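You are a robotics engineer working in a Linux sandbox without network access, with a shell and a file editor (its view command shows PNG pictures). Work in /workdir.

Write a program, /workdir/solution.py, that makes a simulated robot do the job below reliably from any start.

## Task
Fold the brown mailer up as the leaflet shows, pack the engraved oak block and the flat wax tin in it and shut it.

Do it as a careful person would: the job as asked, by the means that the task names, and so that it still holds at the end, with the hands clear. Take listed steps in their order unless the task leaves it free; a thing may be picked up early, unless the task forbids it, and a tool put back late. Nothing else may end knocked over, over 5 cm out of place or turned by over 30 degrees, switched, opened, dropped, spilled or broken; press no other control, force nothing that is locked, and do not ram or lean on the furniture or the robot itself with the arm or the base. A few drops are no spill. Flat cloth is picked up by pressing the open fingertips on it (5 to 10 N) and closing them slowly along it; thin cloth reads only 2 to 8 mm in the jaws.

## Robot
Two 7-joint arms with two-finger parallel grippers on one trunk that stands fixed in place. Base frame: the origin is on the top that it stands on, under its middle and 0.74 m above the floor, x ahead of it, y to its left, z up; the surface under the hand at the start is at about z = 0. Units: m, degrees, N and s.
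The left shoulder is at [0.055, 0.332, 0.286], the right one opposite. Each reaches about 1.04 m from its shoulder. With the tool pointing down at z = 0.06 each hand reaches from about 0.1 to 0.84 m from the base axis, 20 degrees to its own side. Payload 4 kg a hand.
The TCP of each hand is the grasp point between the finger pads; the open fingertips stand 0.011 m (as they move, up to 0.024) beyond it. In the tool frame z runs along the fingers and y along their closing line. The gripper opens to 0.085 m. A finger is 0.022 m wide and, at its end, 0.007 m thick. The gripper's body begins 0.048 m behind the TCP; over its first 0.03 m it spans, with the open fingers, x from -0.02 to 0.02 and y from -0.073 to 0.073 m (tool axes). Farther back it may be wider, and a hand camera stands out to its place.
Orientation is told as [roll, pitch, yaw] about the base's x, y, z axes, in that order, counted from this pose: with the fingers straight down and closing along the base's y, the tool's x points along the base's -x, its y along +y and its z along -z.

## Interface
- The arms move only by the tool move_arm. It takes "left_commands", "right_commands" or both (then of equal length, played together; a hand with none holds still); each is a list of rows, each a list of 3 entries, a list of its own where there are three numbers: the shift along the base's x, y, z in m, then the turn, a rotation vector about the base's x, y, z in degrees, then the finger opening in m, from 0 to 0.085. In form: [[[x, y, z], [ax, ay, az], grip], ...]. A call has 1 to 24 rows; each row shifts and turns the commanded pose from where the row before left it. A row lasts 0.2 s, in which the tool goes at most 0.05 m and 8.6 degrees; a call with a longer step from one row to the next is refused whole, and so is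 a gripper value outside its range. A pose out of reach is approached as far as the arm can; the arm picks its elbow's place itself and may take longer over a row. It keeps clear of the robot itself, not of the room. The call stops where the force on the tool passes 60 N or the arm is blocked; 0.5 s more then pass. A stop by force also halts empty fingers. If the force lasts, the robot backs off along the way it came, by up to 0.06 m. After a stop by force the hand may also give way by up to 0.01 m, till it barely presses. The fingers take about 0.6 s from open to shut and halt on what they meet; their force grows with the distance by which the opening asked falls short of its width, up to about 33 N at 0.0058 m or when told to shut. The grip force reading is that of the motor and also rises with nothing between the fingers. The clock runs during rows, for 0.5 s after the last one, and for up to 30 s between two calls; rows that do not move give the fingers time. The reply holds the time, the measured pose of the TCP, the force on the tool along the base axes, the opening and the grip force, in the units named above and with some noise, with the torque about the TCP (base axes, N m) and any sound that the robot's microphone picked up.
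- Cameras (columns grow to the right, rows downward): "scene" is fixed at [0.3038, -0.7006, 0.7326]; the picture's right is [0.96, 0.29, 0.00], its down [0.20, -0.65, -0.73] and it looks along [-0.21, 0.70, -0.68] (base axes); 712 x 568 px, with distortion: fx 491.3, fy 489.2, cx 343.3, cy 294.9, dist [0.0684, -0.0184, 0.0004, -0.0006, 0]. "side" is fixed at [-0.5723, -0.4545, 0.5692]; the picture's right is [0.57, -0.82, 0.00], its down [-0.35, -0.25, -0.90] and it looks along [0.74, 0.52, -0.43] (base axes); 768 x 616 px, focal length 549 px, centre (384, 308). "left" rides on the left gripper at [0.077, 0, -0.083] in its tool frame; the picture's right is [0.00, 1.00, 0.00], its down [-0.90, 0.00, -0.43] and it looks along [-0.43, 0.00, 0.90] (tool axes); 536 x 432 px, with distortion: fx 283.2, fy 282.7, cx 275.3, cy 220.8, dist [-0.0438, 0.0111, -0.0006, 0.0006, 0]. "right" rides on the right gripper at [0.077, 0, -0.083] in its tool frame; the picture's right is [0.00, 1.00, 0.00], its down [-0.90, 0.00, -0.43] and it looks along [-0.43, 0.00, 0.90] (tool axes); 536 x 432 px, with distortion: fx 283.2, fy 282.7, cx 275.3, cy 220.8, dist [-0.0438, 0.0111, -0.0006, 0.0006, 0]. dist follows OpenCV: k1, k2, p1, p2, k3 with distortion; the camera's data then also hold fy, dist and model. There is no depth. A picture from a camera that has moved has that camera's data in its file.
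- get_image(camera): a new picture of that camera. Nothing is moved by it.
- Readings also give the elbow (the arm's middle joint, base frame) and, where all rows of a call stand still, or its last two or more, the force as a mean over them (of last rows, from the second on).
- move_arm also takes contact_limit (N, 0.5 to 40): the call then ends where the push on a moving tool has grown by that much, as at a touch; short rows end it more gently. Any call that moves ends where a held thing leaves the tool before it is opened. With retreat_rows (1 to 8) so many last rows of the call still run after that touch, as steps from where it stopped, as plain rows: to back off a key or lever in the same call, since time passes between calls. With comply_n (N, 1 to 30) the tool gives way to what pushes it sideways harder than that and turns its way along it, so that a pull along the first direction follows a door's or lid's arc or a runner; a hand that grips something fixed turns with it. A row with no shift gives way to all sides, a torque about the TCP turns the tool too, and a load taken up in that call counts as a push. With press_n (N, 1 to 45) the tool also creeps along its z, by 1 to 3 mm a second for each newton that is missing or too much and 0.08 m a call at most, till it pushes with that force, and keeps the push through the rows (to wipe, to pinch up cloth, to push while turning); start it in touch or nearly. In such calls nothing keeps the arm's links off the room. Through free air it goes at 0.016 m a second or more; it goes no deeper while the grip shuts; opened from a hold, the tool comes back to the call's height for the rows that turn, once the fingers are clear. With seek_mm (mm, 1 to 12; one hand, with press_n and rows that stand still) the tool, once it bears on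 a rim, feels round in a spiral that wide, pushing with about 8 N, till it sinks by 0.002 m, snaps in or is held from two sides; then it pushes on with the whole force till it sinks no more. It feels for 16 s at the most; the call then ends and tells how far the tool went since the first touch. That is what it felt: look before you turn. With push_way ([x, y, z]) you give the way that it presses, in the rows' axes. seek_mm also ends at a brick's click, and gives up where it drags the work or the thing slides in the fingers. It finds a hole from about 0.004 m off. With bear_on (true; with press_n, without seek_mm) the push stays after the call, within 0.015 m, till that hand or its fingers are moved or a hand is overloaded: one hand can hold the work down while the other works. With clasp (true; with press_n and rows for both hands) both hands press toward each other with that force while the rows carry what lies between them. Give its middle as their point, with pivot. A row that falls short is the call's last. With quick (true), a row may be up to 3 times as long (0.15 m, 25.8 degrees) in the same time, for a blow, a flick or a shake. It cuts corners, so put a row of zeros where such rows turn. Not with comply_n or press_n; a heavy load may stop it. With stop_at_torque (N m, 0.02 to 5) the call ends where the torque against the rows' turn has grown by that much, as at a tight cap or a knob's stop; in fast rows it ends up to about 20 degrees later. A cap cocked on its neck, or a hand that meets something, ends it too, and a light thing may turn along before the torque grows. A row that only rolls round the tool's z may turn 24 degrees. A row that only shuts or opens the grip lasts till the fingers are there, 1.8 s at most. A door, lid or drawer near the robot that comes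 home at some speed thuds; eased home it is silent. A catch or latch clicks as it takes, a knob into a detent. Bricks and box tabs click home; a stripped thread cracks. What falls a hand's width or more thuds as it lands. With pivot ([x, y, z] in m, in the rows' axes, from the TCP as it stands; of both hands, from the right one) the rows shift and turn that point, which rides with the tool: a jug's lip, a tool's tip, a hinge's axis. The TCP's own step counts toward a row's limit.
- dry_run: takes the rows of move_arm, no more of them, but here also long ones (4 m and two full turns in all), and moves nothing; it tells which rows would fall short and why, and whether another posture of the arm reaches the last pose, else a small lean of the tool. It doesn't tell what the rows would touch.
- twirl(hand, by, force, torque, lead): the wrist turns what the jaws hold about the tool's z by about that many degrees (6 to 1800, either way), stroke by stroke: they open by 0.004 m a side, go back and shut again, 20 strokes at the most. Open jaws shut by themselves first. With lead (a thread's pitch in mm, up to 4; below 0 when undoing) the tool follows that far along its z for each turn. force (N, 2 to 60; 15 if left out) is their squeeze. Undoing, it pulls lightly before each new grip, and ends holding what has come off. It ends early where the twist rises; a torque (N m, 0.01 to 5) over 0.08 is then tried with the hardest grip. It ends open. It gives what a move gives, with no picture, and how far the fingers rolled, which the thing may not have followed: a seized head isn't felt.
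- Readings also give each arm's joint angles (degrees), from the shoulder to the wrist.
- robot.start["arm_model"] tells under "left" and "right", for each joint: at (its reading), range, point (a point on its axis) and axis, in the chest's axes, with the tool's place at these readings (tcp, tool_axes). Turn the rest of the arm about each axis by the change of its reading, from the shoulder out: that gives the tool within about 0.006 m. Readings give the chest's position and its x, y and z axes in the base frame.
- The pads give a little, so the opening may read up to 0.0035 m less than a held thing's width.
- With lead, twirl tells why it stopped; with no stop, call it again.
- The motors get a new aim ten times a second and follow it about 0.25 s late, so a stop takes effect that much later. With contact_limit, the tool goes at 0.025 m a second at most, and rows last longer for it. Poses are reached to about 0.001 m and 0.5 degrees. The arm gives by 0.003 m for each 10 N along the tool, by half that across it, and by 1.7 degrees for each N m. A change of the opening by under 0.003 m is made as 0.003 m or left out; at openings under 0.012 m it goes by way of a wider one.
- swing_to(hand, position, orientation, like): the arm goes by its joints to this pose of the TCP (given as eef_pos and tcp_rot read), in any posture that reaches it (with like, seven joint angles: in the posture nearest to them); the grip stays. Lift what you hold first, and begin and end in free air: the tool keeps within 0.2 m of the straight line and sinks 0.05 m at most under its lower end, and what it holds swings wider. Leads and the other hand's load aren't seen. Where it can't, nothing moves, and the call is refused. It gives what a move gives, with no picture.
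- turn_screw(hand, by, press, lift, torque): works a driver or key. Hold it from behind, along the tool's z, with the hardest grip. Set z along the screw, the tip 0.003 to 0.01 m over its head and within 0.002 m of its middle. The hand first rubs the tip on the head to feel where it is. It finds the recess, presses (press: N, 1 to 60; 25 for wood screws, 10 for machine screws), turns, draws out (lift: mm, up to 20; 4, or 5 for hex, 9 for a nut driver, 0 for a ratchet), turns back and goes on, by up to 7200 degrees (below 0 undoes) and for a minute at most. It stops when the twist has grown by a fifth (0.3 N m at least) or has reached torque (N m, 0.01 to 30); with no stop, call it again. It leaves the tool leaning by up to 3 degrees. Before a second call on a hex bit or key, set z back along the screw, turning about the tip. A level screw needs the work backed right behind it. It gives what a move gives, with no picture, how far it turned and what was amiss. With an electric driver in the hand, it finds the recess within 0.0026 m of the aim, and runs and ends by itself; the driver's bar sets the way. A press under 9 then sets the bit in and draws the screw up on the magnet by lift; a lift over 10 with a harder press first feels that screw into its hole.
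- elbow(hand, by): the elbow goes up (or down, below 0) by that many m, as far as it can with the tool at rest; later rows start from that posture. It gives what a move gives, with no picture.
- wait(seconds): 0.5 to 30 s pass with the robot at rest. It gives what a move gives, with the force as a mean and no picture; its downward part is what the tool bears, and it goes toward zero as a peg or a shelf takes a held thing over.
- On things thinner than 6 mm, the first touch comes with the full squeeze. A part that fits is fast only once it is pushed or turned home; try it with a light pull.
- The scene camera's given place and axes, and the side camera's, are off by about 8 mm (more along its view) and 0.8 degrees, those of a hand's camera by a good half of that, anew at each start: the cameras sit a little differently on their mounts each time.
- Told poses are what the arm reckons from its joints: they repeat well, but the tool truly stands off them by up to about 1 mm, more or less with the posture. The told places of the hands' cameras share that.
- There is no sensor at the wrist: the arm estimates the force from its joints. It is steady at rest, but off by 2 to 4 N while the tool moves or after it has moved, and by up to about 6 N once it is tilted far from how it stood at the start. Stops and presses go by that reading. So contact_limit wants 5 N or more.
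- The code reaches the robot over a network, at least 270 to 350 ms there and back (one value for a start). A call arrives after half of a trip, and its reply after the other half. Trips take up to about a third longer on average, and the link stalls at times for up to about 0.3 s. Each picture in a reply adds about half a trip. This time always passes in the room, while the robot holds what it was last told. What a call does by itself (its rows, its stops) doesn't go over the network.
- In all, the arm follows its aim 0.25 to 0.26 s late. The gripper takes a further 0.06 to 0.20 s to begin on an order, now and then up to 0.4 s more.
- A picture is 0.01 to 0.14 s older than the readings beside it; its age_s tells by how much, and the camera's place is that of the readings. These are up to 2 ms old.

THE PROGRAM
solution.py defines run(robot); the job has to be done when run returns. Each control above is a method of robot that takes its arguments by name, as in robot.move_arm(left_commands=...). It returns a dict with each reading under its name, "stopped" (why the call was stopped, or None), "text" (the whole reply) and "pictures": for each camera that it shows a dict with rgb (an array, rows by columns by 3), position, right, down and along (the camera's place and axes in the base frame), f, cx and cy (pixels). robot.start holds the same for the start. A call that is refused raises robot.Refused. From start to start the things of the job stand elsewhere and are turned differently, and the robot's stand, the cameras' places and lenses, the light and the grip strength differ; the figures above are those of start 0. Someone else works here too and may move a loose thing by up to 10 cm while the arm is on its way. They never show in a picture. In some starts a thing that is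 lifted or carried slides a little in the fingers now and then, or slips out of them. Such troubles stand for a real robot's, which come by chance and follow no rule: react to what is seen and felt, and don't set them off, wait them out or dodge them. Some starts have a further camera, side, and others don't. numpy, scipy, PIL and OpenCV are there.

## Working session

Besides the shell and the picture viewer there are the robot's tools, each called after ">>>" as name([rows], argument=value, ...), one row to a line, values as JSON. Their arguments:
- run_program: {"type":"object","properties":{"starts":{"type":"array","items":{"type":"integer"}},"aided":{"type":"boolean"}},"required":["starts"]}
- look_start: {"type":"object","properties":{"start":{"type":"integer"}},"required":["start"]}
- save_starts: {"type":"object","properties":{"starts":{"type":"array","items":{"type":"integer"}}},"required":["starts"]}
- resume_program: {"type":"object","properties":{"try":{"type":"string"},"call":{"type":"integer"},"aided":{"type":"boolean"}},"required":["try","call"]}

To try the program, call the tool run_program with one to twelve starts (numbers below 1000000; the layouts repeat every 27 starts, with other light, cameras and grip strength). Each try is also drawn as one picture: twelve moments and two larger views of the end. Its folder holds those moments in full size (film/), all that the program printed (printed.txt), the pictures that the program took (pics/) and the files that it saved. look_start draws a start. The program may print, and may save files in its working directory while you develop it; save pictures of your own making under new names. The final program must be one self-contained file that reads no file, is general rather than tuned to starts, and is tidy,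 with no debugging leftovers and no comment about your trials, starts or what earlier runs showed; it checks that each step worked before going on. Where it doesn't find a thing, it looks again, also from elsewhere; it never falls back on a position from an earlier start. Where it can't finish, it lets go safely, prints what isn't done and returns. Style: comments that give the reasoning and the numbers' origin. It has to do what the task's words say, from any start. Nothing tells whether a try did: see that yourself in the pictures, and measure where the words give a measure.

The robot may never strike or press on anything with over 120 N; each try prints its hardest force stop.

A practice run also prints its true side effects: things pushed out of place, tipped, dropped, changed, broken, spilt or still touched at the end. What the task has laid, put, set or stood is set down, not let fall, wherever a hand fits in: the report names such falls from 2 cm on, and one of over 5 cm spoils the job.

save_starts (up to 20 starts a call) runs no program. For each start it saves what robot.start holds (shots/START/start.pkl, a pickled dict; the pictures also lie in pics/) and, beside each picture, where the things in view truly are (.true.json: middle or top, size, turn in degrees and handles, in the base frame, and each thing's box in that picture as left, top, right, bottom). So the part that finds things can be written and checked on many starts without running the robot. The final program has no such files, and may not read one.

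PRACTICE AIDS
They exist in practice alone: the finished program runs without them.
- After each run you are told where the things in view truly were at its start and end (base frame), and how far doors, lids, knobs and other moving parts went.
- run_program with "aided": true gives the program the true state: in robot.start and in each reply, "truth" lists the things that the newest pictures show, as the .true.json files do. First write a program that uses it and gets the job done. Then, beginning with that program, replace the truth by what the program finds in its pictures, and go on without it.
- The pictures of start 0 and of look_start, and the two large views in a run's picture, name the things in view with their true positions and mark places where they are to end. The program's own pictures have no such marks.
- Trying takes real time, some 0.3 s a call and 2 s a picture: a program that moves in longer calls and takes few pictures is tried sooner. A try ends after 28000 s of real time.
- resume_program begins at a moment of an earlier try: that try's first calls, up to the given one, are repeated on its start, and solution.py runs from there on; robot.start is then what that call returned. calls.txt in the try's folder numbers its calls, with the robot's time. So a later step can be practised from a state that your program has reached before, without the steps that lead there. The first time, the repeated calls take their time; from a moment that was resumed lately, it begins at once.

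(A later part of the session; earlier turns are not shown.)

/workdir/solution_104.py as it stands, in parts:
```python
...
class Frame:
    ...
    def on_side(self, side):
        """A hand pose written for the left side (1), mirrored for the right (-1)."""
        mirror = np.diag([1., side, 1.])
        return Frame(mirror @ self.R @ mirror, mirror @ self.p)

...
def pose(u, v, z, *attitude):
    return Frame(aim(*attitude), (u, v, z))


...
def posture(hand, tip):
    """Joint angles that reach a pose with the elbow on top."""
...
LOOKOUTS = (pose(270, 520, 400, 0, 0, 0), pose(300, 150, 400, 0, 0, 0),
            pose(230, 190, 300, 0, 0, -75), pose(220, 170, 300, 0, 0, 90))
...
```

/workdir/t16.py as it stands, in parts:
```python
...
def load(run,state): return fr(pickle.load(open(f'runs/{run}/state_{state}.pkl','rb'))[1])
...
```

View /tmp/k.png

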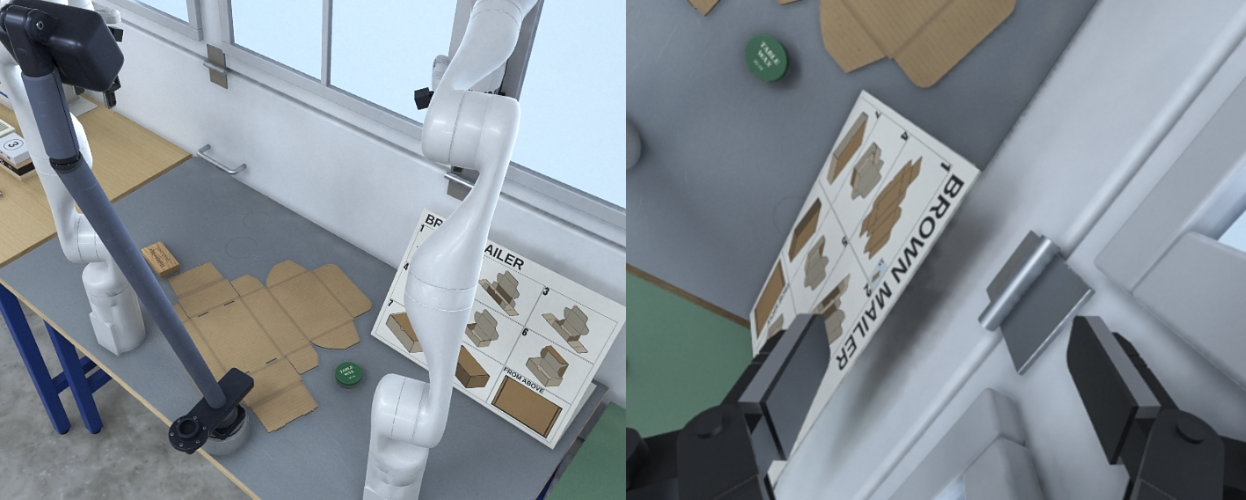

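```bash
cd /workdir && for d in runs/093_* runs/100_* runs/104_*; do n=${d##*start}; echo -n "$((n%27)):$(head -7 $d/calls.txt | awk '{printf "%.1f ", $2-p; p=$2}') | "; done; echo; python3 - <<'E'
import pickle,numpy as np
exec(open('/workdir/solution_104.py').read())
s=pickle.load(open('/workdir/shots/12/start.pkl','rb'))
print(s['right_joint angles'],s['left_joint angles'])
for p in (pose(376,18,360,0,0,180),LOOKOUTS[0].on_side(-1)): print(np.round(posture('right',p)))
print([ (j['range']) for j in s['arm_model']['right']['joints']] if 'joints' in s['arm_model']['right'] else s['arm_model']['right'].keys())
E
```

```text
0:1.1 8.5 5.4 0.3 0.5 5.1 5.0  | 1:1.1 11.4 5.6 0.3 0.5 5.1 5.0  | 4:1.4 7.6 5.7 0.2 0.5 5.2 4.9  | 5:1.7 5.7 10.1 0.3 0.5 5.2 5.0  | 8:1.4 7.4 5.7 0.4 0.5 5.3 5.0  | 9:1.3 7.7 5.4 0.4 0.6 5.2 5.1  | 12:1.7 10.1 5.3 0.3 0.5 5.2 5.0  | 13:1.6 10.2 5.3 0.4 0.6 5.3 5.0  | 16:1.5 7.6 5.6 0.3 0.5 5.2 5.0  | 17:1.7 10.1 5.4 0.3 0.6 5.1 5.0  | 20:1.3 10.3 5.7 0.5 0.6 5.2 5.1  | 24:1.6 10.1 5.4 0.4 0.5 5.3 5.0  | 2:1.6 7.5 5.6 0.4 0.6 5.3 5.1  | 5:1.6 5.8 10.1 0.3 0.5 5.2 5.0  | 6:1.3 11.0 5.6 0.3 0.6 5.2 5.0  | 10:1.7 5.7 7.4 0.3 0.5 5.3 4.9  | 11:1.3 5.6 10.5 0.3 0.5 5.1 5.0  | 15:1.3 5.7 8.3 0.4 0.6 5.2 5.1  | 18:1.6 11.0 5.6 0.5 0.6 5.2 5.0  | 21:1.6 5.8 10.1 0.3 0.6 5.3 5.0  | 22:1.7 9.9 5.3 0.4 0.5 5.2 4.9  | 23:1.6 10.1 5.5 0.4 0.5 5.3 5.0  | 25:1.5 7.4 5.3 0.3 0.5 5.2 4.9  | 26:1.5 7.6 5.5 0.4 0.5 5.3 5.0  | 0:1.1 7.6 5.5 0.3 0.5 5.2 4.9  | 1:1.5 8.5 5.7 0.4 0.5 5.2 5.0  | 3:1.5 5.5 10.2 0.4 0.5 5.2 5.0  | 4:1.7 7.5 5.5 0.3 0.5 5.1 5.0  | 7:1.3 5.5 7.7 0.3 0.5 5.1 5.0  | 8:1.5 7.6 5.4 0.3 0.6 5.2 5.0  | 9:1.5 7.5 5.5 0.3 0.4 5.2 4.9  | 12:1.6 10.3 3.1 7.4 10.3 1.1 7.4  | 13:1.5 10.3 5.6 0.3 0.5 5.2 5.1  | 14:1.5 9.8 5.6 0.3 0.5 5.1 4.9  | 17:1.3 10.0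 5.6 0.3 0.6 5.2 5.0  | 26:1.6 7.7 5.4 0.3 0.5 5.2 4.9  | 
[49.3, 22.2, 2.6, 76.8, -1.0, 81.0, 133.2] [-3.6, 32.2, 40.0, 76.7, -20.5, 78.3, -136.6]
[ 48.  22.   0.  65.   0.  93. 132.]
[-42.  -4.   0.  89.   0.  95.  42.]
dict_keys(['at', 'range', 'point', 'axis', 'slides', 'tcp', 'tool_axes'])
```

```bash
cd /workdir && ls && cmp solution.py solution_104.py && grep -n "def survey" -A70 final/e_job.py final/d_plan.py final/c_eyes.py | head -150
```

```text
build.py
chain.py
e1.py
e2.py
e3.py
e4.py
e5.py
e6.py
e7.py
e8.py
ed.py
ends.py
exp.py
final
final_v0
final_v1
final_v10
final_v11
final_v12
final_v13
final_v2
final_v3
final_v4
final_v5
final_v6
final_v7
final_v8_inside
final_v9
geo.py
inj.py
lay.py
lg.sh
lib0.py
lib1.py
mast.py
mk.sh
mk2.sh
model.py
mont.py
pics
rect.py
runs
shots
sim.py
solution.py
solution_093.py
solution_100.py
solution_104.py
src
start0
summ.py
t1.py
t10.py
t11.py
t12.py
t13.py
t14.py
t15.py
t16.py
t17.py
t18.py
t19.py
t2.py
t20.py
t21.py
t3.py
t4.py
t5.py
t6.py
t7.py
t8.py
t9.py
top.py
v
vt.py
vw.py
x1.py
x2.py
x3.py
final/e_job.py:80:    def survey(self, lookouts):
final/e_job.py-81-        self.arms.play({hand: [(Frame(at.R, (min(at.p[0], 470), at.p[1], 360)), 85)]   # up, and within reach
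final/e_job.py-82-                        for hand, at in self.arms.at.items()})
final/e_job.py-83-        views = []
final/e_job.py-84-        for lookout in lookouts:
final/e_job.py-85-            for hand, side in SIDE.items():
final/e_job.py-86-                self.arms.swing(hand, lookout.on_side(side))
final/e_job.py-87-            views += [self.eyes.view(hand) for hand in SIDE]
final/e_job.py-88-        return views
final/e_job.py-89-
final/e_job.py-90-    def find_things(self):
final/e_job.py-91-        views = self.survey(LOOKOUTS)
final/e_job.py-92-        self.eyes.learn_table(views)
final/e_job.py-93-        self.box = self.eyes.find_blank(views) or self.eyes.find_blank(views + self.survey(MORE_LOOKOUTS))
final/e_job.py-94-        if not self.box:
final/e_job.py-95-            raise Trouble('the mailer is not in sight')
final/e_job.py-96-        self.items = {name: self.eyes.find_item(name, views, self.shape()) for name in ITEM_WIDTH}
final/e_job.py-97-        things = self.shape() + [part for name in self.items for part in item_shape(name, self.place_of(name))]
final/e_job.py-98-        self.table = (merged(views)['bare'] > 0.5) | grown(footprint(things), 4)
final/e_job.py-99-
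final/e_job.py-100-    def place_of(self, name):
final/e_job.py-101-        """Where an item lies. One that is lost is looked for, from other places too."""
final/e_job.py-102-        views = []
final/e_job.py-103-        for lookouts in (LOOKOUTS, MORE_LOOKOUTS):
final/e_job.py-104-            if not self.items[name]:
final/e_job.py-105-                views += self.survey(lookouts)
final/e_job.py-106-                self.items[name] = self.eyes.find_item(name, views, self.shape())
final/e_job.py-107-        if not self.items[name]:
final/e_job.py-108-            raise Trouble(f'the {name} is not in sight')
final/e_job.py-109-        return self.items[name]
final/e_job.py-110-
final/e_job.py-111-    # ------------------------------------------------------------ holding and moving the mailer
final/e_job.py-112-
final/e_job.py-113-    def work(self, hand, keys, side=1, **options):
final/e_job.py-114-        return self.arms.move(hand, *placed(self.box, keys, side), **options)
final/e_job.py-115-
final/e_job.py-116-    def both(self, keys, **options):
final/e_job.py-117-        return self.arms.play({hand: placed(self.box, keys, side) for hand, side in SIDE.items()}, **options)
final/e_job.py-118-
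final/e_job.py-119-    def hold_down(self, hand, press):
final/e_job.py-120-        """Shut fingers on the base; 11 mm past the touch the arm's give makes about 25 N."""
final/e_job.py-121-        self.approach(hand, press.shifted(0, 0, 130))
final/e_job.py-122-        self.work(hand, [(press.shifted(0, 0, 130), 0), press.shifted(0, 0, 12)])
final/e_job.py-123-        if not self.arms.lower(hand, 20):
final/e_job.py-124-            raise Trouble('felt nothing to press on')
final/e_job.py-125-        self.arms.move(hand, self.arms.at[hand].shifted(0, 0, -11), step=5)
final/e_job.py-126-
final/e_job.py-127-    def pinch(self, hand, grip):
final/e_job.py-128-        """Takes the front wall. It leans out by up to 20 degrees, so the fingers start further out."""
final/e_job.py-129-        self.let_go()
final/e_job.py-130-        self.rest(OTHER[hand])
final/e_job.py-131-        self.approach(hand, grip.shifted(-7, 0, 130))
final/e_job.py-132-        self.work(hand, [(grip.shifted(-8, 0, 0).at_height(100), 55)])
final/e_job.py-133-        if not self.work(hand, [grip.shifted(-5, 0, 35), grip], contact_limit=12):
final/e_job.py-134-            raise Trouble('the fingers met something on their way over the front wall')
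final/e_job.py-135-        self.arms.grip(hand, 0)
final/e_job.py-136-        self.holder, self.grip = hand, grip
final/e_job.py-137-        self.angles['front'] = 90
final/e_job.py-138-        self.check_pinch()
final/e_job.py-139-
final/e_job.py-140-    def check_flap(self, hands, what):
final/e_job.py-141-        """The pads give, so one layer of card reads a little less than its 3 mm; empty fingers read 0."""
final/e_job.py-142-        if not all(1.2 < self.arms.width(hand) < 2 * CARD for hand in hands):
final/e_job.py-143-            raise Trouble(f'{what} is not between the fingers')
final/e_job.py-144-
final/e_job.py-145-    def check_pinch(self):
final/e_job.py-146-        self.check_flap([self.holder], 'the front wall')
final/e_job.py-147-
final/e_job.py-148-    def carry(self, *places):
final/e_job.py-149-        self.arms.move(self.holder, *[place @ self.grip for place in places], step=15)
final/e_job.py-150-        self.box = places[-1]
```

```bash
cd /workdir && cat final/b_arms.py
```

```text
# ---------------------------------------------------------------- the arms

# The robot's measures are from its description and its arm_model.
TIP = 24.            # the shut fingertips stand this far beyond the TCP
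WRIST = 334.         # and this far from the wrist's centre
UPPER_ARM, FOREARM = 421., 314.
SHOULDER = vec(60, 330, 286)   # the left one
PAD = (11., 7.)      # a fingertip's half width and its thickness
DOWN = np.diag([-1., 1., -1.])
LANE = 310.          # travelling height: over the upright lid (251) and the leaflet (265)
NEAR, FAR = 256., 705.   # the elbow's stops keep the wrist between 254 and 735 from the shoulder
JOINT_LIMITS = vec(165, 120, 170, 170, 150, 112, 171)   # a few degrees inside the joints' ranges


def shortfall(opening):
    """How far open fingertips end short of shut ones: each swings on a 57.5 mm link."""
    return 57.5 - np.sqrt(57.5 ** 2 - (opening / 2 - 5.6) ** 2)


def from_shoulder(hand, tip):
    """The wrist as seen from the shoulder, mirrored to the left arm."""
    return tip.on_side(SIDE[hand]).backed(WRIST).p - SHOULDER


def posture(hand, tip):
    """Joint angles that reach a pose with the elbow on top."""
    wrist = from_shoulder(hand, tip)
    span = np.clip(np.linalg.norm(wrist), 200, UPPER_ARM + FOREARM - 1)

    def corner(a, b, opposite):
        return np.degrees(np.arccos((a * a + b * b - opposite ** 2) / (2 * a * b)))

    elbow = 180 - corner(UPPER_ARM, FOREARM, span)
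    lift = bearing((wrist[2], np.hypot(*wrist[:2]))) - corner(UPPER_ARM, span, FOREARM)
    forearm = turn([0, 0, bearing(wrist)]) @ turn([0, lift + elbow, 0])
    R = forearm.T @ tip.on_side(SIDE[hand]).R
    roll, bend, spin = Rotation.from_matrix(R).as_euler('ZYZ', degrees=True)
    if abs(roll) > 135:
        roll, bend, spin = wrap(roll + 180), -bend, spin + 180
    return vec(-bearing(wrist), lift, 0, elbow, roll, bend, wrap(spin - 180))


def beads(start, end, radius):
    """A rod as a row of balls (x, y, z, radius)."""
    count = 2 + int(np.linalg.norm(np.subtract(end, start)) / (0.8 * radius))
    return np.c_[np.linspace(start, end, count), np.full(count, radius)]


# The camera mast with its foot and bracket, and the columns under the two shoulders.
COLUMNS = {hand: beads((60, 330 * side, 15), (60, 330 * side, 290), 49) for hand, side in SIDE.items()}
TRUNK = np.vstack([[(0, 0, 12, 56)], beads((0, 0, 110), (-110, 0, 735), 22), *COLUMNS.values(),
                   beads((-90, 10, 102), (52, 10, 102), 21), beads((-90, -10, 102), (52, -10, 102), 21)])
ARM_GAP = 28.   # the robot keeps one arm about this far from the other
# Behind the fingers: palm, camera, its bracket and the wrist, in the tip's frame.
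PALM = np.vstack([[(0, 20, -112, 31), (0, -20, -112, 31), (55, 0, -123, 26), (78, 0, -123, 26), (-35, 0, -130, 25),
                   (57, 22, -177, 28), (57, -22, -177, 28)], beads((0, 0, -175), (0, 0, -WRIST), 47)])


def hand_balls(tip, opening):
    half, short = opening / 2, shortfall(opening)
    finger = np.array([(0, half + 4, -short - 11, 11), (0, half + 7, -short - 30, 12),
                       (0, half + 10, -short - 50, 16), (0, 0.7 * half + 27, -short - 70, 16),
                       (0, 0.3 * half + 46, -92, 16)])
    balls = np.vstack([finger, finger * (1, -1, 1, 1), PALM])
    return np.c_[tip(balls[:, :3]), balls[:, 3]]


def gap(balls, others):
    """The least distance between two sets of balls."""
    apart = np.linalg.norm(balls[:, None, :3] - others[:, :3], axis=2)
    return (apart - balls[:, 3:] - others[:, 3]).min()


def arm_balls(hand, tip, opening=0):
    """The hand and the forearm as they will stand at a pose."""
    heading, lift = posture(hand, tip)[:2]
    elbow = SHOULDER + UPPER_ARM * vec(sind(lift) * cosd(heading), -sind(lift) * sind(heading), cosd(lift))
    return np.vstack([hand_balls(tip, opening), beads(tip.backed(WRIST).p, elbow * (1, SIDE[hand], 1), 46)])


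def feasible(hand, tip, opening=0, obstacles=TRUNK):
    if not NEAR <= np.linalg.norm(from_shoulder(hand, tip)) <= FAR or (abs(posture(hand, tip)) > JOINT_LIMITS).any():
        return False
    balls = arm_balls(hand, tip, opening)
    return gap(balls, obstacles) > 5 and gap(balls, COLUMNS[OTHER[hand]]) > ARM_GAP


def eased(hand, tip):
    """The pose, leant away from the shoulder about the fingertips as far as the elbow needs."""
    while np.linalg.norm(wrist := from_shoulder(hand, tip)) < NEAR + 4:
        outward = unit(wrist[:2]) * (1, SIDE[hand])
        tip = Frame(turn([-outward[1], outward[0], 0]) @ tip.R, tip.p)
    return tip


class Arms:
    """Moves the hands to absolute poses. `at` and `opening` hold what they were last told."""

    def __init__(self, robot):
        self.robot, self.reply = robot, robot.start
        self.at = {hand: self.measured(hand) for hand in SIDE}
        self.opening = {hand: min(85, self.width(hand)) for hand in SIDE}
        self.clicks = 0

    def measured(self, hand):
        R = Rotation.from_euler('xyz', self.reply[f'{hand}_tcp_rot'], degrees=True).as_matrix() @ DOWN
        return Frame(R, vec(*self.reply[f'{hand}_eef_pos']) * 1000).backed(-TIP)

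    def width(self, hand):
        return self.reply[f'{hand}_grip_width'] * 1000

    def force(self, hand):
        return vec(*self.reply[f'{hand}_force'])

    def astray(self, hand):
        """Whether a hand is too far off its pose to go on. The arm gives by 0.3 mm a newton, and
        with its wrist nearly straight it may fall short by a few degrees that do no harm."""
        off = self.at[hand].inverse() @ self.measured(hand)
        return (np.linalg.norm(off.p) > 5 + 0.3 * np.linalg.norm(self.force(hand))
                or np.linalg.norm(turn_of(off.R)) > 8)

    def balls(self, hand):
        """The arm and the hand where they are now."""
        tip, elbow = self.at[hand], vec(*self.reply[f'{hand}_elbow']) * 1000
        return np.vstack([hand_balls(tip, self.opening[hand]), beads(tip.backed(WRIST).p, elbow, 46),
                          beads(elbow, SHOULDER * (1, SIDE[hand], 1), 50)])

    def call(self, control, **arguments):
        try:
            self.reply = getattr(self.robot, control)(**arguments)
        except self.robot.Refused as refusal:
            raise Trouble(f'{control} was refused: {refusal}')
        self.clicks += sum(line.count('click') for line in self.reply['text'].split('\n')
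                           if line.startswith('heard'))

    def wait(self, seconds):
        self.call('wait', seconds=seconds)

    def rows_through(self, plan, step):
        """Cuts each hand's way through its keys into as many rows as the slowest hand needs.

        A row may turn by 8.6 degrees, and a call may have 24 rows."""
        rows = {hand: [(self.at[hand], self.opening[hand])] for hand in plan}
        for keys in zip(*plan.values()):
            legs = {}
            for hand, key in zip(plan, keys):
                start, opening = rows[hand][-1]
                goal, wanted = key if isinstance(key, tuple) else (key, opening)
                legs[hand] = start, opening, turn_of(goal.R @ start.R.T), goal.p - start.p, wanted - opening
            count = 1 + int(max(max(np.linalg.norm(spin) / 8, np.linalg.norm(shift) / step)
                                for _, _, spin, shift, _ in legs.values()) - 1e-6)
            for hand, (start, opening, spin, shift, widen) in legs.items():
                rows[hand] += [(Frame(turn(spin * t) @ start.R, start.p + shift * t), opening + widen * t)
                               for t in np.arange(1, count + 1) / count]
        return {hand: way[1:] for hand, way in rows.items()}

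    def play(self, plan, step=35, **options):
        """Takes the hands through their keys, each a pose or (pose, opening), `step` mm a row.

        Returns False if a touch that was asked for (contact_limit) ended the move."""
        rows = self.rows_through(plan, step)
        done, total = 0, len(next(iter(rows.values())))
        while done < total:
            commands = {}
            for hand, way in rows.items():
                tcps = [self.at[hand].backed(TIP)] + [tip.backed(TIP) for tip, _ in way[done:done + 24]]
                commands[f'{hand}_commands'] = [
                    [list((b.p - a.p) / 1000), list(turn_of(b.R @ a.R.T)), float(np.clip(opening, 0, 85)) / 1000]
                    for a, b, (_, opening) in zip(tcps, tcps[1:], way[done:])]
            self.call('move_arm', **commands, **options)
            stopped = self.reply['stopped'] or ''
            row = re.search(r'row (\d+)', stopped)
            done = min(total, done + (int(row[1]) if row else 24))
            for hand, way in rows.items():
                self.at[hand], self.opening[hand] = way[done - 1]
            if not stopped and 'out of reach' in self.reply['text'] and any(map(self.astray, rows)):
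                stopped = 'a pose is out of reach'
            if not stopped:
                continue
            # A stop ends the push of both hands, also of one that was holding still.
            self.at = {hand: self.measured(hand) for hand in SIDE}
            if 'left the tool' in stopped:
                # A flap that springs off the fingers is reported like this too, so the move goes
                # on. Whoever carries something checks the fingers' width.
                rest = {hand: way[min(done, total - 1):] for hand, way in rows.items()}
                return self.play(rest, step, **options)
            if 'contact_limit' in options:
                return False
            raise Trouble(stopped)
        return True

    def move(self, hand, *keys, **options):
        return self.play({hand: keys}, **options)

    def grip(self, hand, opening):
        self.move(hand, (self.at[hand], opening))

    def swing(self, hand, tip):
        """Goes by the joints, since rows let the shoulder's joints drift toward their stops.

        Where the robot finds no such way, as right beside its other arm, it goes straight."""
        try:
            self.call('swing_to', hand=hand, position=list(tip.backed(TIP).p / 1000), like=list(posture(hand, tip)),
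                      orientation=list(Rotation.from_matrix(tip.R @ DOWN).as_euler('xyz', degrees=True)))
        except Trouble:
            self.move(hand, tip)
            return
        self.at[hand] = self.measured(hand) if self.reply['stopped'] else tip
        if self.reply['stopped']:
            raise Trouble(self.reply['stopped'])

    def travel(self, hand, goal, opening):
        """Up, over and down to a pose in free air.

        Up there the hand hangs straight, and so reaches 590 mm out from the shoulder. It is turned a
        little where the wrist's last joint would otherwise pass its stop."""
        def over(tip):
            outward = tip.p[:2] - SHOULDER[:2] * (1, SIDE[hand])
            excess = max(0, np.linalg.norm(outward) - 590)
            options = [pose(*(tip.p[:2] - excess * unit(outward)), LANE, 0, 0, tip.yaw + by) for by in (0, 15, -15)]
            return min(options, key=lambda option: max(160, abs(posture(hand, option)[6] - posture(hand, tip)[6]),
                                                       abs(posture(hand, option)[6])))

        if self.at[hand].p[2] < LANE - 40:
            self.swing(hand, over(self.at[hand]))
        if abs(opening - self.opening[hand]) > 1:
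            self.grip(hand, opening)
        if goal.p[2] < LANE - 40:
            self.swing(hand, over(goal))
        self.swing(hand, goal)

    def lower(self, hand, by):
        """Goes down by so much, or till it touches something. Returns whether it did.

        7 N is clear of the 2 to 4 N by which the force reading is off in a move."""
        return not self.move(hand, self.at[hand].shifted(0, 0, -by), step=5, contact_limit=7)
```

```bash
cd /workdir && cat final/e_job.py
```

```text
# ---------------------------------------------------------------- the job

def placed(box, keys, side=1):
    """Keys in the mailer's frame, each a pose or (pose, opening), as keys for that side's hand."""
    return [(box @ key[0].on_side(side), key[1]) if isinstance(key, tuple) else box @ key.on_side(side)
            for key in keys]


def angles_of(panel, angles):
    return [{panel: angle} for angle in angles]


def apart(one, other):
    """How far two places differ: mm, with a degree as the 2 mm it makes at the mailer's side."""
    return np.linalg.norm((one.p - other.p)[:2]) + 2 * abs(wrap(one.yaw - other.yaw))


class Job:
    def __init__(self, robot):
        self.arms = Arms(robot)
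        self.eyes = Eyes(self.arms)
        self.box = None      # the mailer's place
        self.angles = {}     # its folds
        self.loose = []      # the raised panels that nothing holds at their angle
        self.items = {}      # where the block and the tin lie on the table; None for one that is lost
        self.table = None    # the plan's cells that are table, with nothing else on it
        self.holder = self.grip = None   # the hand that pinches the front wall, and its pose on the mailer
        self.troubles = 0    # in the present step
        self.doubts = []     # the angles that its trouble may have left panels at, as choices for `look`

    # ------------------------------------------------------------ looking

    def shape(self):
        return mailer_shape(self.box, self.angles)

    def rest(self, *hands, off=None):
        """Lifts hands to where they see the mailer and leave the other hand room over it, or over `off`."""
        work = off or self.box or Frame()
        for hand in hands or SIDE:
            side = SIDE[hand]
            watch = WATCH.shifted(0, np.clip(side * work.p[1] - 20, 0, 220), 0).on_side(side)
            if np.linalg.norm(self.arms.at[hand].p - watch.p) > 25:
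                self.arms.travel(hand, watch, 85)

    def look(self, *hands, expect=None, choices=(), views=None):
        """Measures the mailer anew. With `expect`, it is trouble if it is not where it was.

        Each of the `choices` lists sets of angles that some panels may have."""
        views = views or [self.eyes.view(hand) for hand in hands or SIDE]
        before, believed = self.box, self.angles
        self.choose(views, choices, believed)
        self.box, self.angles = self.eyes.follow_mailer(views, self.box, self.angles, self.loose)
        if expect and apart(before, self.box) > expect:
            raise Trouble('the mailer has moved')
        if self.holder:
            # The pads tell the wall's plane better than a picture does. Along it, it may have slid.
            self.check_pinch()
            held = self.arms.at[self.holder] @ self.grip.inverse()
            slid = held.inverse()(self.box.p)[1]
            self.box, self.grip = flat(*held((0, slid, 0))[:2], held.yaw), self.grip.shifted(0, -slid, 0)
        self.choose(views, choices, believed)

    def choose(self, views, choices, believed):
        """Takes the angles with which the silhouette suits the pictures best.

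        A panel seen nearly edge-on says little, so each degree off the belief counts as 3 pixels."""
        def cost(option):
            return (misfit(views, mailer_shape(self.box, {**self.angles, **option}))
                    + 3 * sum(abs(angle - believed.get(name, 0)) for name, angle in option.items()))

        for options in choices:
            self.angles = {**self.angles, **min(options, key=cost)}

    def approach(self, hand, hover, side=1, choices=()):
        """Goes over the work and looks once more, since things may be moved while the arm travels."""
        self.arms.travel(hand, eased(hand, self.box @ hover.on_side(side)), 85)
        other = OTHER[hand]
        self.look(hand, *[other] * int(self.arms.at[other].p[2] > 100), expect=20, choices=choices)

    def survey(self, lookouts):
        self.arms.play({hand: [(Frame(at.R, (min(at.p[0], 470), at.p[1], 360)), 85)]   # up, and within reach
                        for hand, at in self.arms.at.items()})
        views = []
        for lookout in lookouts:
            for hand, side in SIDE.items():
                self.arms.swing(hand, lookout.on_side(side))
            views += [self.eyes.view(hand) for hand in SIDE]
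        return views

    def find_things(self):
        views = self.survey(LOOKOUTS)
        self.eyes.learn_table(views)
        self.box = self.eyes.find_blank(views) or self.eyes.find_blank(views + self.survey(MORE_LOOKOUTS))
        if not self.box:
            raise Trouble('the mailer is not in sight')
        self.items = {name: self.eyes.find_item(name, views, self.shape()) for name in ITEM_WIDTH}
        things = self.shape() + [part for name in self.items for part in item_shape(name, self.place_of(name))]
        self.table = (merged(views)['bare'] > 0.5) | grown(footprint(things), 4)

    def place_of(self, name):
        """Where an item lies. One that is lost is looked for, from other places too."""
        views = []
        for lookouts in (LOOKOUTS, MORE_LOOKOUTS):
            if not self.items[name]:
                views += self.survey(lookouts)
                self.items[name] = self.eyes.find_item(name, views, self.shape())
        if not self.items[name]:
            raise Trouble(f'the {name} is not in sight')
        return self.items[name]

    # ------------------------------------------------------------ holding and moving the mailer

    def work(self, hand, keys, side=1, **options):
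        return self.arms.move(hand, *placed(self.box, keys, side), **options)

    def both(self, keys, **options):
        return self.arms.play({hand: placed(self.box, keys, side) for hand, side in SIDE.items()}, **options)

    def hold_down(self, hand, press):
        """Shut fingers on the base; 11 mm past the touch the arm's give makes about 25 N."""
        self.approach(hand, press.shifted(0, 0, 130))
        self.work(hand, [(press.shifted(0, 0, 130), 0), press.shifted(0, 0, 12)])
        if not self.arms.lower(hand, 20):
            raise Trouble('felt nothing to press on')
        self.arms.move(hand, self.arms.at[hand].shifted(0, 0, -11), step=5)

    def pinch(self, hand, grip):
        """Takes the front wall. It leans out by up to 20 degrees, so the fingers start further out."""
        self.let_go()
        self.rest(OTHER[hand])
        self.approach(hand, grip.shifted(-7, 0, 130))
        self.work(hand, [(grip.shifted(-8, 0, 0).at_height(100), 55)])
        if not self.work(hand, [grip.shifted(-5, 0, 35), grip], contact_limit=12):
            raise Trouble('the fingers met something on their way over the front wall')
        self.arms.grip(hand, 0)
        self.holder, self.grip = hand, grip
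        self.angles['front'] = 90
        self.check_pinch()

    def check_flap(self, hands, what):
        """The pads give, so one layer of card reads a little less than its 3 mm; empty fingers read 0."""
        if not all(1.2 < self.arms.width(hand) < 2 * CARD for hand in hands):
            raise Trouble(f'{what} is not between the fingers')

    def check_pinch(self):
        self.check_flap([self.holder], 'the front wall')

    def carry(self, *places):
        self.arms.move(self.holder, *[place @ self.grip for place in places], step=15)
        self.box = places[-1]
        self.check_pinch()

    def let_go(self):
        if self.holder:
            hand, self.holder = self.holder, None
            self.arms.grip(hand, 40)
            self.work(hand, [self.grip.shifted(-4, 0, 0).at_height(110)])
            self.rest(hand)

    def bring(self, stand):
        """Takes the mailer to a stand by its front wall, with a new pinch where the wrist runs out.

        The stands leave about 16 mm of reach to spare."""
        for _ in range(4):
            if apart(self.box, stand) < 16:
                return
            self.let_go()
            way = clear_way(self.box, stand)
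            hand, grip, reach = plan_pinch(way, 5 if len(self.items) == 2 else 35)   # over what is packed
            if reach < 2:
                break
            self.pinch(hand, grip)
            self.carry(*way[1:reach])
            self.let_go()
            self.look()
        if apart(self.box, stand) > 16:
            raise Trouble('could not bring the mailer to where it can be worked on')

    def leave_at(self, stand):
        if self.holder:
            self.rest(OTHER[self.holder], off=stand)
            self.carry(*clear_way(self.box, stand)[1:])
            self.let_go()
        self.bring(stand)

    def hold_at(self, hand, grip, stand):
        """Ends with that pinch at that stand."""
        if self.holder != hand or not np.allclose(self.grip.p, grip.p, atol=15):
            way = clear_way(self.box, stand)[:-2]   # the stands themselves are chosen to be just in reach
            if pinch_reach(hand, grip, way) < len(way):
                self.leave_at(stand)
            self.pinch(hand, grip)
        self.carry(*clear_way(self.box, stand)[1:])

    def cramped(self):
        """Whether the blank's front wall lies flat and too near the trunk to be raised there."""
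        if self.angles.get('front', 0) > 20 or abs(self.box.yaw) > 90:
            return False
        # The way of its cut edge, and that of each ear's end till the wall leans in.
        corners = self.box([(-25, -148, 40), (-112, -145, 15), (-112, 145, 15), (-25, 148, 40)])
        swept = np.vstack([beads(start, end, 16) for start, end in zip(corners, corners[1:])])
        return gap(swept, TRUNK) < 0 or not plan_front(self.box)

    def draw_blank(self):
        """Slides the flat blank from under the mast, a finger in each notch between ear and wing.

        Fingers that only press on the card slip on it as easily as it slips on the table."""
        way = straight_way(self.box, FRONT_STAND)

        def finger(hand, place, u, v, z):
            tip = eased(hand, place @ pose(u, v, z, 0, 0, 180 * (hand == 'right')).on_side(SIDE[hand]))
            return tip.shifted(0, 0, abs(tip.R[2, :2]) @ PAD)

        def fingers(*keys, step=15):
            self.arms.play({hand: [(finger(hand, *key), 0) for key in keys] for hand in SIDE}, step)

        for hand in SIDE:
            self.arms.travel(hand, finger(hand, self.box, 146, 152, 130), 85)
        self.look(expect=20)
        fingers((self.box, 146, 152, 130), (self.box, 146, 152, 12), step=30)
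        fingers((self.box, 146, 152, -2), (self.box, 138.3, 133, -2), step=6)
        fingers(*[(place, 138.3, 133, -2) for place in way[1:]], step=8)
        self.box = FRONT_STAND
        fingers((self.box, 143, 145, -1), (self.box, 143, 145, 100))
        self.rest()
        self.look()

    # ------------------------------------------------------------ the block and the tin

    def bench(self):
        """The cells that the blank and the fingers round it will pass over."""
        if self.loose == ['lid']:   # it is a box by now
            return grown(footprint(self.shape()), 70 / CELL)
        places = [side_stand(side, x, y) for side in (1, -1) for x, y in ((168, 38), (232, 66))]
        shapes = [mailer_shape(place, {'front': 76, 'back': 76}) for place in places]
        if 'back' not in self.angles:
            start = self.box
            if self.cramped():
                shapes += [mailer_shape(place, {}) for place in straight_way(start, FRONT_STAND)]
                start = FRONT_STAND
            shapes += [mailer_shape(place, {'front': 76}) for place in clear_way(start, BACK_STAND)]
        return grown(footprint(sum(shapes, [])), 28 / CELL)

    def obstacles(self, name):
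        """For each hand, what it has to keep off while it moves this item."""
        raised = edge_points([part for panel, part in zip(PANELS, self.shape())
                              if panel.endswith(('lid', 'tuck', 'wing'))])[::3]
        balls = [TRUNK, fence(self.table), np.c_[raised, np.zeros(len(raised))][raised[:, 2] > 30]]
        balls += [beads(place((-25 * (other == 'block'), 0, 0)), place((25 * (other == 'block'), 0, 0)), 28)
                  for other, place in self.items.items() if other != name and place]
        return {hand: np.vstack(balls + [self.arms.balls(OTHER[hand]) + (0, 0, 0, ARM_GAP)]) for hand in SIDE}

    def park(self, name):
        """Sets an item down on bare table off the bench, if possible where it can be taken from straight above."""
        place = self.place_of(name)
        others = [part for other, at in self.items.items() if other != name and at for part in item_shape(other, at)]
        taken = self.bench() | grown(footprint(others), 30 / CELL)   # with room for the fingers
        free = ndimage.binary_closing(self.table, iterations=2) & ~taken
        room = cv2.distanceTransform(np.uint8(free), cv2.DIST_L2, 5) * CELL
        spots = PLAN_CORNER + 7 * CELL * np.argwhere(room[::7, ::7] > ITEM_RADIUS[name] + 12)

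        def awkwardness(spot):
            upright = any(all(feasible(hand, pose(*spot, 3, 0, 0, camera), 85) for camera in (0, 90 * side))
                          for hand, side in SIDE.items())
            return np.linalg.norm(spot - place.p[:2]) + 2000 * (not upright)

        goals = [(spot, range(0, 360, 45)) for spot in sorted(spots[(spots[:, 0] > -60) & (spots[:, 0] < 290)],
                                                              key=awkwardness)]
        set_down = self.transfer(name, goals, (0, 10, -10, 20, -20, 30, -30, 40, -40), into=None)
        if not set_down:
            raise Trouble(f'found no place for the {name} that a hand can take it to')
        self.items[name] = set_down

    def transfer(self, name, goals, leans, into):
        """Picks an item up and sets it down at one of the goals. Returns its new place, or None if
        no hand can do that."""
        arms = self.arms
        for _ in range(3):
            place = self.place_of(name)
            self.rest(off=place)
            plan = plan_transfer(name, place, goals, leans, self.obstacles(name), into, self.troubles)
            if not plan:
                return None
            hand, grasp, keys, end = plan
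            arms.travel(hand, grasp.backed(ITEM_HOVER), 85)
            seen = self.items[name] = self.eyes.find_item(name, [self.eyes.view(hand)], self.shape())
            if seen:   # either end of the block will do, and the tin is round
                seen = flat(*seen.p[:2], place.yaw + (name == 'block') * wrap(2 * (seen.yaw - place.yaw)) / 2)
                if apart(seen, place) < 25:
                    break
        else:
            raise Trouble(f'the {name} is not where it was seen')
        goal = end @ grasp.inverse() @ place
        grasp = seen @ place.inverse() @ grasp
        arms.move(hand, grasp.backed(45))
        if not arms.move(hand, grasp, contact_limit=10):
            raise Trouble(f'the fingers met something on their way down to the {name}')
        arms.grip(hand, 0)
< truncated lines 299-529 >
...side_look(hand)
        arms.grip(hand, 0)
        start = eased(hand, self.box @ FRONT_EAR[0].on_side(side))
        arms.swing(hand, start.at_height(90))
        if not arms.move(hand, start, contact_limit=12):
            raise Trouble('the fingers met something on their way behind the front ear')
        self.work(hand, FRONT_EAR[1:], side, step=15)
        arms.wait(4)
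        away = FRONT_EAR[-2:3:-1] + [pose(-15, 135, 32, 0, 0, 30), pose(-10, 140, 100, 0, 0, 30)]
        self.work(hand, away, side, step=20)
        for part, step in ((BACK_EAR[:4], 25), (BACK_EAR[4:], 15)):
            stands = [side_stand(side, *at) for at, _ in part]
            arms.play({hand: [eased(hand, stand @ key.on_side(side)) for stand, (_, key) in zip(stands, part)],
                       self.holder: [stand @ self.grip for stand in stands]}, step)
            self.box = stands[-1]
        arms.wait(4)
        away = [BACK_EAR[-2][1], BACK_EAR[-3][1], pose(0, 140, 40, 5, 15, 125), pose(-10, 150, 130, 5, 10, 100)]
        arms.move(hand, *[eased(hand, key) for key in placed(self.box, away, side)], step=20)
        self.check_pinch()
        ears = (f'{hand} front ear', f'{hand} back ear')
        self.angles.update(dict.fromkeys(ears, 85))
        self.side_look(hand, *[angles_of(ear, (85, 5, -20, -45)) for ear in ears])
        if min(self.angles[ear] for ear in ears) < 85:
            raise Trouble('an ear did not stay in')

    def lift_side(self, hand):
        """The holder tips the mailer up, so that the fingers get under the side panel."""
        arms, side = self.arms, SIDE[hand]
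        arms.grip(hand, 0)
        outside = pose(-8, 280, 12, 20, 32, 80)
        arms.swing(hand, self.box @ outside.at_height(110).on_side(side))
        self.work(hand, [outside], side)
        held = arms.at[self.holder]
        arms.move(self.holder, held.shifted(6, 0, 38), step=10)
        self.work(hand, [outside.shifted(0, -10, -3), outside.shifted(0, -37, -3)], side, step=10)
        arms.play({self.holder: [held], hand: placed(self.box, SIDE_WALL[:1], side)}, step=10)
        self.work(hand, SIDE_WALL[1:6], side, step=13)

    def seat_wall(self, hand):
        """A firm pinch brings the tabs over their slots, and 8 mm of the arm's give make the 25 N that
        click them in. Then the pads relax, and the leaning hand drives the wall home with the edge of
        its palm, which meets the wall's top with the fingertips 15 mm up."""
        arms, side = self.arms, SIDE[hand]
        arms.clicks = 0
        for shift in (0, 2, -2):
            astride = pose(30, 100 + shift, 21, -28, 0, 0)
            self.work(hand, [(astride.shifted(0, -3, 0), 18)], side, step=8)
            self.work(hand, [(astride, 0)], side)
            self.work(hand, [astride.at_height(13)], side, step=2)
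            arms.grip(hand, 9)
            self.work(hand, [astride.at_height(1)], side, step=2)
            arms.wait(2)
            if arms.clicks:
                break
        self.work(hand, [(astride.at_height(28), 40)], side, step=5)
        self.work(hand, [pose(10, 101, 90, -10, 0, 0), pose(0, 98, 130, 0, 0, 0)], side)

    def roll_wall(self, hand):
        """Rolls the side panel over the ears, from whatever stage it is at. Its tabs click into the base."""
        side, creases = SIDE[hand], [f'{hand} {name}' for name in ('outer', 'top', 'inner')]
        stages = [dict(zip(creases, angles)) for angles in ROLL_STAGES]
        self.doubts = [stages]
        self.hold_for(hand, 232, 66)
        self.side_look(hand)
        stage = ROLL_STAGES.index(tuple(self.angles.get(name, 0) for name in creases))
        if stage < 4:
            self.lift_side(hand)
        else:
            self.arms.swing(hand, self.box @ SPRUNG_WALL[0][0].on_side(side))
            self.work(hand, SPRUNG_WALL[1:], side, step=13)
        self.angles.update(stages[-2])
        # The fingers begin up to 0.6 s after the arm, so each key gets a call of its own.
        for key in SIDE_WALL[6 + (stage >= 4):]:
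            self.work(hand, [key], side, step=8)
        # The outer pad stays on the outer wall while the inner one draws the inner wall to it.
        self.work(hand, [(pose(0, 106 - opening / 2, 16, 0, 0, 0), opening) for opening in (30, 24)], side)
        self.seat_wall(hand)
        if not self.arms.clicks and stage < 6:
            raise Trouble('its tabs did not click home')
        self.angles.update({**stages[-1], f'{hand} front ear': 90, f'{hand} back ear': 90, 'front': 90, 'back': 88})
        self.loose = ['lid']

    def hold_by_the_right(self):
        """A shallow pinch, over what is packed, leaning out of the other hand's way."""
        self.hold_at('right', pinch_at(-55, 90, z=35, lean_v=-10), TUCK_STAND)

    def stand_lid(self, radius):
        """Pushes the lid 14 degrees past upright, from behind its far end; it springs back to upright."""
        self.hold_by_the_right()
        self.rest('left')
        self.look('left')
        now = vec(self.angles['back'], min(self.angles['lid'] - 6, -10))
        keys = [pose(*folded({'back': back, 'lid': lid})['lid']((LID_HINGE + radius, 60, 0)) + (11, 0, -22))
                for back, lid in np.linspace(now, (90, 16), 8)]
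        self.arms.travel('left', self.box @ keys[0].shifted(8, 0, 0).at_height(280), 0)
        self.work('left', [keys[0].shifted(8, 0, 0)] + keys, step=15)
        self.arms.wait(3)
        clear = keys[-1].shifted(radius / 3, 0, 0)
        self.work('left', [clear, clear.shifted(10, 0, 60)], step=20)
        self.rest('left')
        self.angles.update(back=88, lid=0)
        self.look('left', choices=[angles_of('lid', range(-50, 20, 3))])
        if self.angles['lid'] < -15:
            raise Trouble('the lid did not stay upright')

    def crease_wings(self):
        """Both at once, so that their pulls cancel and the box needs no holder."""
        self.leave_at(BOX_STAND)
        self.rest()
        self.look()
        # The open fingers take in 30 degrees to either side, so a second go suits flat and creased wings.
        lid, start = self.angles['lid'], 30 * any(wing in self.angles for wing in WINGS)
        self.pinch_flap({hand: self.box @ wing_grip(lid, start).on_side(side) for hand, side in SIDE.items()},
                        125, 'a wing')
        self.angles.update(dict.fromkeys(WINGS, 60))
        self.both([wing_grip(lid * (1 - wing / 105), wing) for wing in range(start + 15, 106, 15)])
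        self.arms.wait(3)
        self.check_flap(SIDE, 'a wing')
        self.both([wing_grip(0, wing) for wing in (90, 75, 62)])
        self.both([(wing_grip(0, 62), 30)])
        self.both([wing_grip(0, 62).backed(125)])
        self.rest()
        self.angles['lid'] = 0
        self.look(choices=[angles_of(wing, range(0, 90, 10)) for wing in WINGS])
        if min(self.angles[wing] for wing in WINGS) < 40:
            raise Trouble('a wing did not keep its crease')

    def crease_tuck(self):
        """The lid is drawn back as the tuck is rolled forward, so that the hand stays nearly upright."""
        self.hold_by_the_right()
        self.rest('left')
        self.look('left', expect=20)
        grip = tuck_grip(self.angles['lid'], min(20, self.angles['tuck']))
        self.pinch_flap({'left': self.box @ grip}, 75, 'the tuck')
        self.angles['tuck'] = 50
        folds = ((-20, 20), (-40, 40), (-58, 58), (-62, 75), (-62, 92), (-62, 108))
        self.work('left', [tuck_grip(*fold) for fold in folds], step=15)
        self.arms.wait(3)
        self.check_flap(['left'], 'the tuck')
        self.work('left', [tuck_grip(-50, 86), tuck_grip(-36, 63)])
        self.arms.grip('left', 40)
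        self.work('left', [tuck_grip(-36, 63).backed(55)])
        self.rest('left')
        self.angles['lid'] = -15
        self.look('left', choices=[angles_of('tuck', range(0, 90, 5))])
        if self.angles['tuck'] < 25:
            raise Trouble('the tuck did not keep its crease')

    def look_at_lid(self):
        """From 30 degrees on the wings reach down inside the side walls; above that they spring out."""
        self.rest()
        self.look(choices=[[{'lid': lid, 'tuck': tuck, **dict.fromkeys(WINGS, 88 if lid >= 30 else 60)}
                            for lid in range(90, -21, -3) for tuck in (90, 70, 50)]])

    def lower_lid(self):
        """Each hand holds a wing square to the lid and brings it down inside the side wall. There
        the wings' friction keeps the lid about half shut, if it is let back slowly."""
        self.leave_at(BOX_STAND)
        self.look_at_lid()
        lid = np.clip(self.angles['lid'] - 3, -6, 15)
        start, opening = corner_hold(lid, 60, 8, 26, 84)
        for hand, side in SIDE.items():
            self.arms.travel(hand, self.box @ start.shifted(8, 55, 55).on_side(side), 85)
        self.look(expect=20)
        self.both([(start.shifted(*by), opening) for by in ((8, 55, 55), (4, 28, 10), (2, 4, 0))], step=15)
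        self.both([corner_hold(*key) for key in (
            (lid + 3, 80, 8, 26, 84), (lid + 3, 99, 8, 26, 84), (20, 99, 8, 24, 84), (30, 99, 10, 23, 85),
            (40, 99, 12, 22, 86), (50, 99, 14, 22, 87), (65, 97, 17, 22, 91))], step=8)
        self.arms.wait(3)
        self.both([corner_hold(65, 84, 17, 22, 91)], step=8)
        self.both([corner_hold(lid, 84, 15, 22, 91) for lid in range(58, 29, -7)], step=3)
        last = corner_hold(30, 84, 15, 22, 91)[0]
        self.both([last.shifted(15, 60, 15), last.shifted(15, 80, 60)], step=20)
        self.box = self.box @ flat(-9, 0)   # the push on the lid slides the box
        self.angles.update({'lid': 42, **dict.fromkeys(WINGS, 88)})
        self.look_at_lid()
        if self.angles['lid'] < 33:
            raise Trouble('the wings did not stay inside the walls')

    def tuck_in(self):
        """One hand backs the box. The other bends the tuck under and leads it behind the front wall."""
        if self.angles['lid'] < 33:
            self.lower_lid()
        # A jolt would let the lid slip up, so the box is not touched till a pad is over the lid.
        self.approach('left', pose(108, 20, 140, 12, 0, 0))
        self.work('left', [(pose(92, 20, 45, 15, 0, 0), 80), pose(80, 20, 40, 15, 0, 0)], step=15)
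        first, opening = nose_hold(min(45, self.angles['lid'] - 3), 62, 46, 94, 4)
        self.arms.travel('right', self.box @ first.shifted(0, 0, 50), opening)
        self.work('right', [first, nose_hold(45, 70, 48, 92, 4)], step=10)
        self.work('left', [pose(69, 20, 40, 15, 0, 0)], step=3)
        keys = [nose_hold(*key) for key in (
            (46, 80, 48, 92, 4), (47, 92, 48, 90, 4), (48, 105, 47, 84, 3), (49, 118, 46, 80),
            (58, 118, 40, 78), (64, 114, 34, 78), (70, 108, 26, 80), (75, 104, 17, 84))]
        self.work('right', keys, step=10)
        last, opening = keys[-1]
        self.work('right', [(last.shifted(*(-8 * last.R[:, 1])), opening + 16)])
        self.work('right', [last.shifted(-12, 0, 30)], step=5)
        over = pose(-30, 0, 150, -10, 0, 90)
        self.work('right', [over])
        self.arms.grip('right', 0)
        self.work('right', [over.at_height(69)], step=12)
        self.arms.wait(4)
        self.work('right', [over])
        self.work('left', [pose(95, 20, 150, 15, 0, 0)])
        self.angles.update(lid=90, tuck=90)
        self.look_at_lid()
        if self.angles['lid'] < 83 or self.angles['tuck'] < 70:
            raise Trouble('the lid did not stay shut')

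    # ------------------------------------------------------------ the whole

    def back_off(self):
        """Opens the fingers, draws them back the way they point, and lifts the hands clear.

        The holder lets go last, since sprung card may cling to the other hand. One hand may be in
        the other's way up, so each has two goes at that."""
        arms, holder, self.holder = self.arms, self.holder, None
        for hand in sorted(SIDE, key=lambda hand: hand == holder):
            if arms.at[hand].p[2] < LANE - 40:
                with contextlib.suppress(Trouble):
                    if arms.width(hand) > 20 and arms.opening[hand] < 1:   # an item, which is set down first
                        arms.lower(hand, arms.at[hand].p[2])
                        arms.grip(hand, arms.width(hand) + 10)
                    elif 1.2 < arms.width(hand) < 20:
                        arms.grip(hand, 35)
                    arms.move(hand, arms.at[hand].backed(90), step=20, contact_limit=25)
        for hand in (*SIDE, *SIDE):
            with contextlib.suppress(Trouble):
                self.rest(hand)

    def take_stock(self):
        """After trouble the loose panels may have any angle, and the mailer may be out of view."""
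        choices = self.doubts + [angles_of(name, range(-48 * (name == 'lid'), 97, 6)) for name in self.loose]
        try:
            self.look(choices=choices)
        except Trouble:
            views = self.survey(LOOKOUTS)
            self.rest()
            self.look(choices=choices, views=views)

    def steps(self):
        return [('find the mailer, the block and the tin', self.find_things),
                ('move the block and the tin out of the way', self.clear_bench),
                ('raise the front wall', self.raise_front),
                ('raise the back wall', self.raise_back),
                ('crease the back wall', self.crease_back),
                ('fold in the left ears', lambda: self.fold_ears('left')),
                ('fold in the right ears', lambda: self.fold_ears('right')),
                ('roll the right wall over', lambda: self.roll_wall('right')),
                ('roll the left wall over', lambda: self.roll_wall('left')),
                ('pack the block', lambda: self.pack('block')),
                ('pack the tin', lambda: self.pack('tin')),
                ('stand the lid upright', lambda: self.stand_lid(LID + 63)),
                ('crease the wings', self.crease_wings),
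                ('crease the tuck', self.crease_tuck),
                ('stand the lid upright again', lambda: self.stand_lid(LID)),
                ('lower the lid with its wings inside', self.lower_lid),
                ('tuck the lid in', self.tuck_in)]

    def attempt(self, what, step):
        """Tries a step up to six times, with a fresh look after each trouble."""
        self.doubts = []
        for self.troubles in range(6):
            try:
                if self.troubles and self.box:
                    self.take_stock()
                step()
                return True
            except Trouble as trouble:
                print(f'Trying to {what}: {trouble}.')
            self.back_off()
        return False


def run(robot):
    job = Job(robot)
    steps = job.steps()
    for index, (what, step) in enumerate(steps):
        if not job.attempt(what, step):
            print('Not done: ' + '; '.join(what for what, _ in steps[index:]) + '.')
            return
    print('The mailer is folded, packed and shut.')
```

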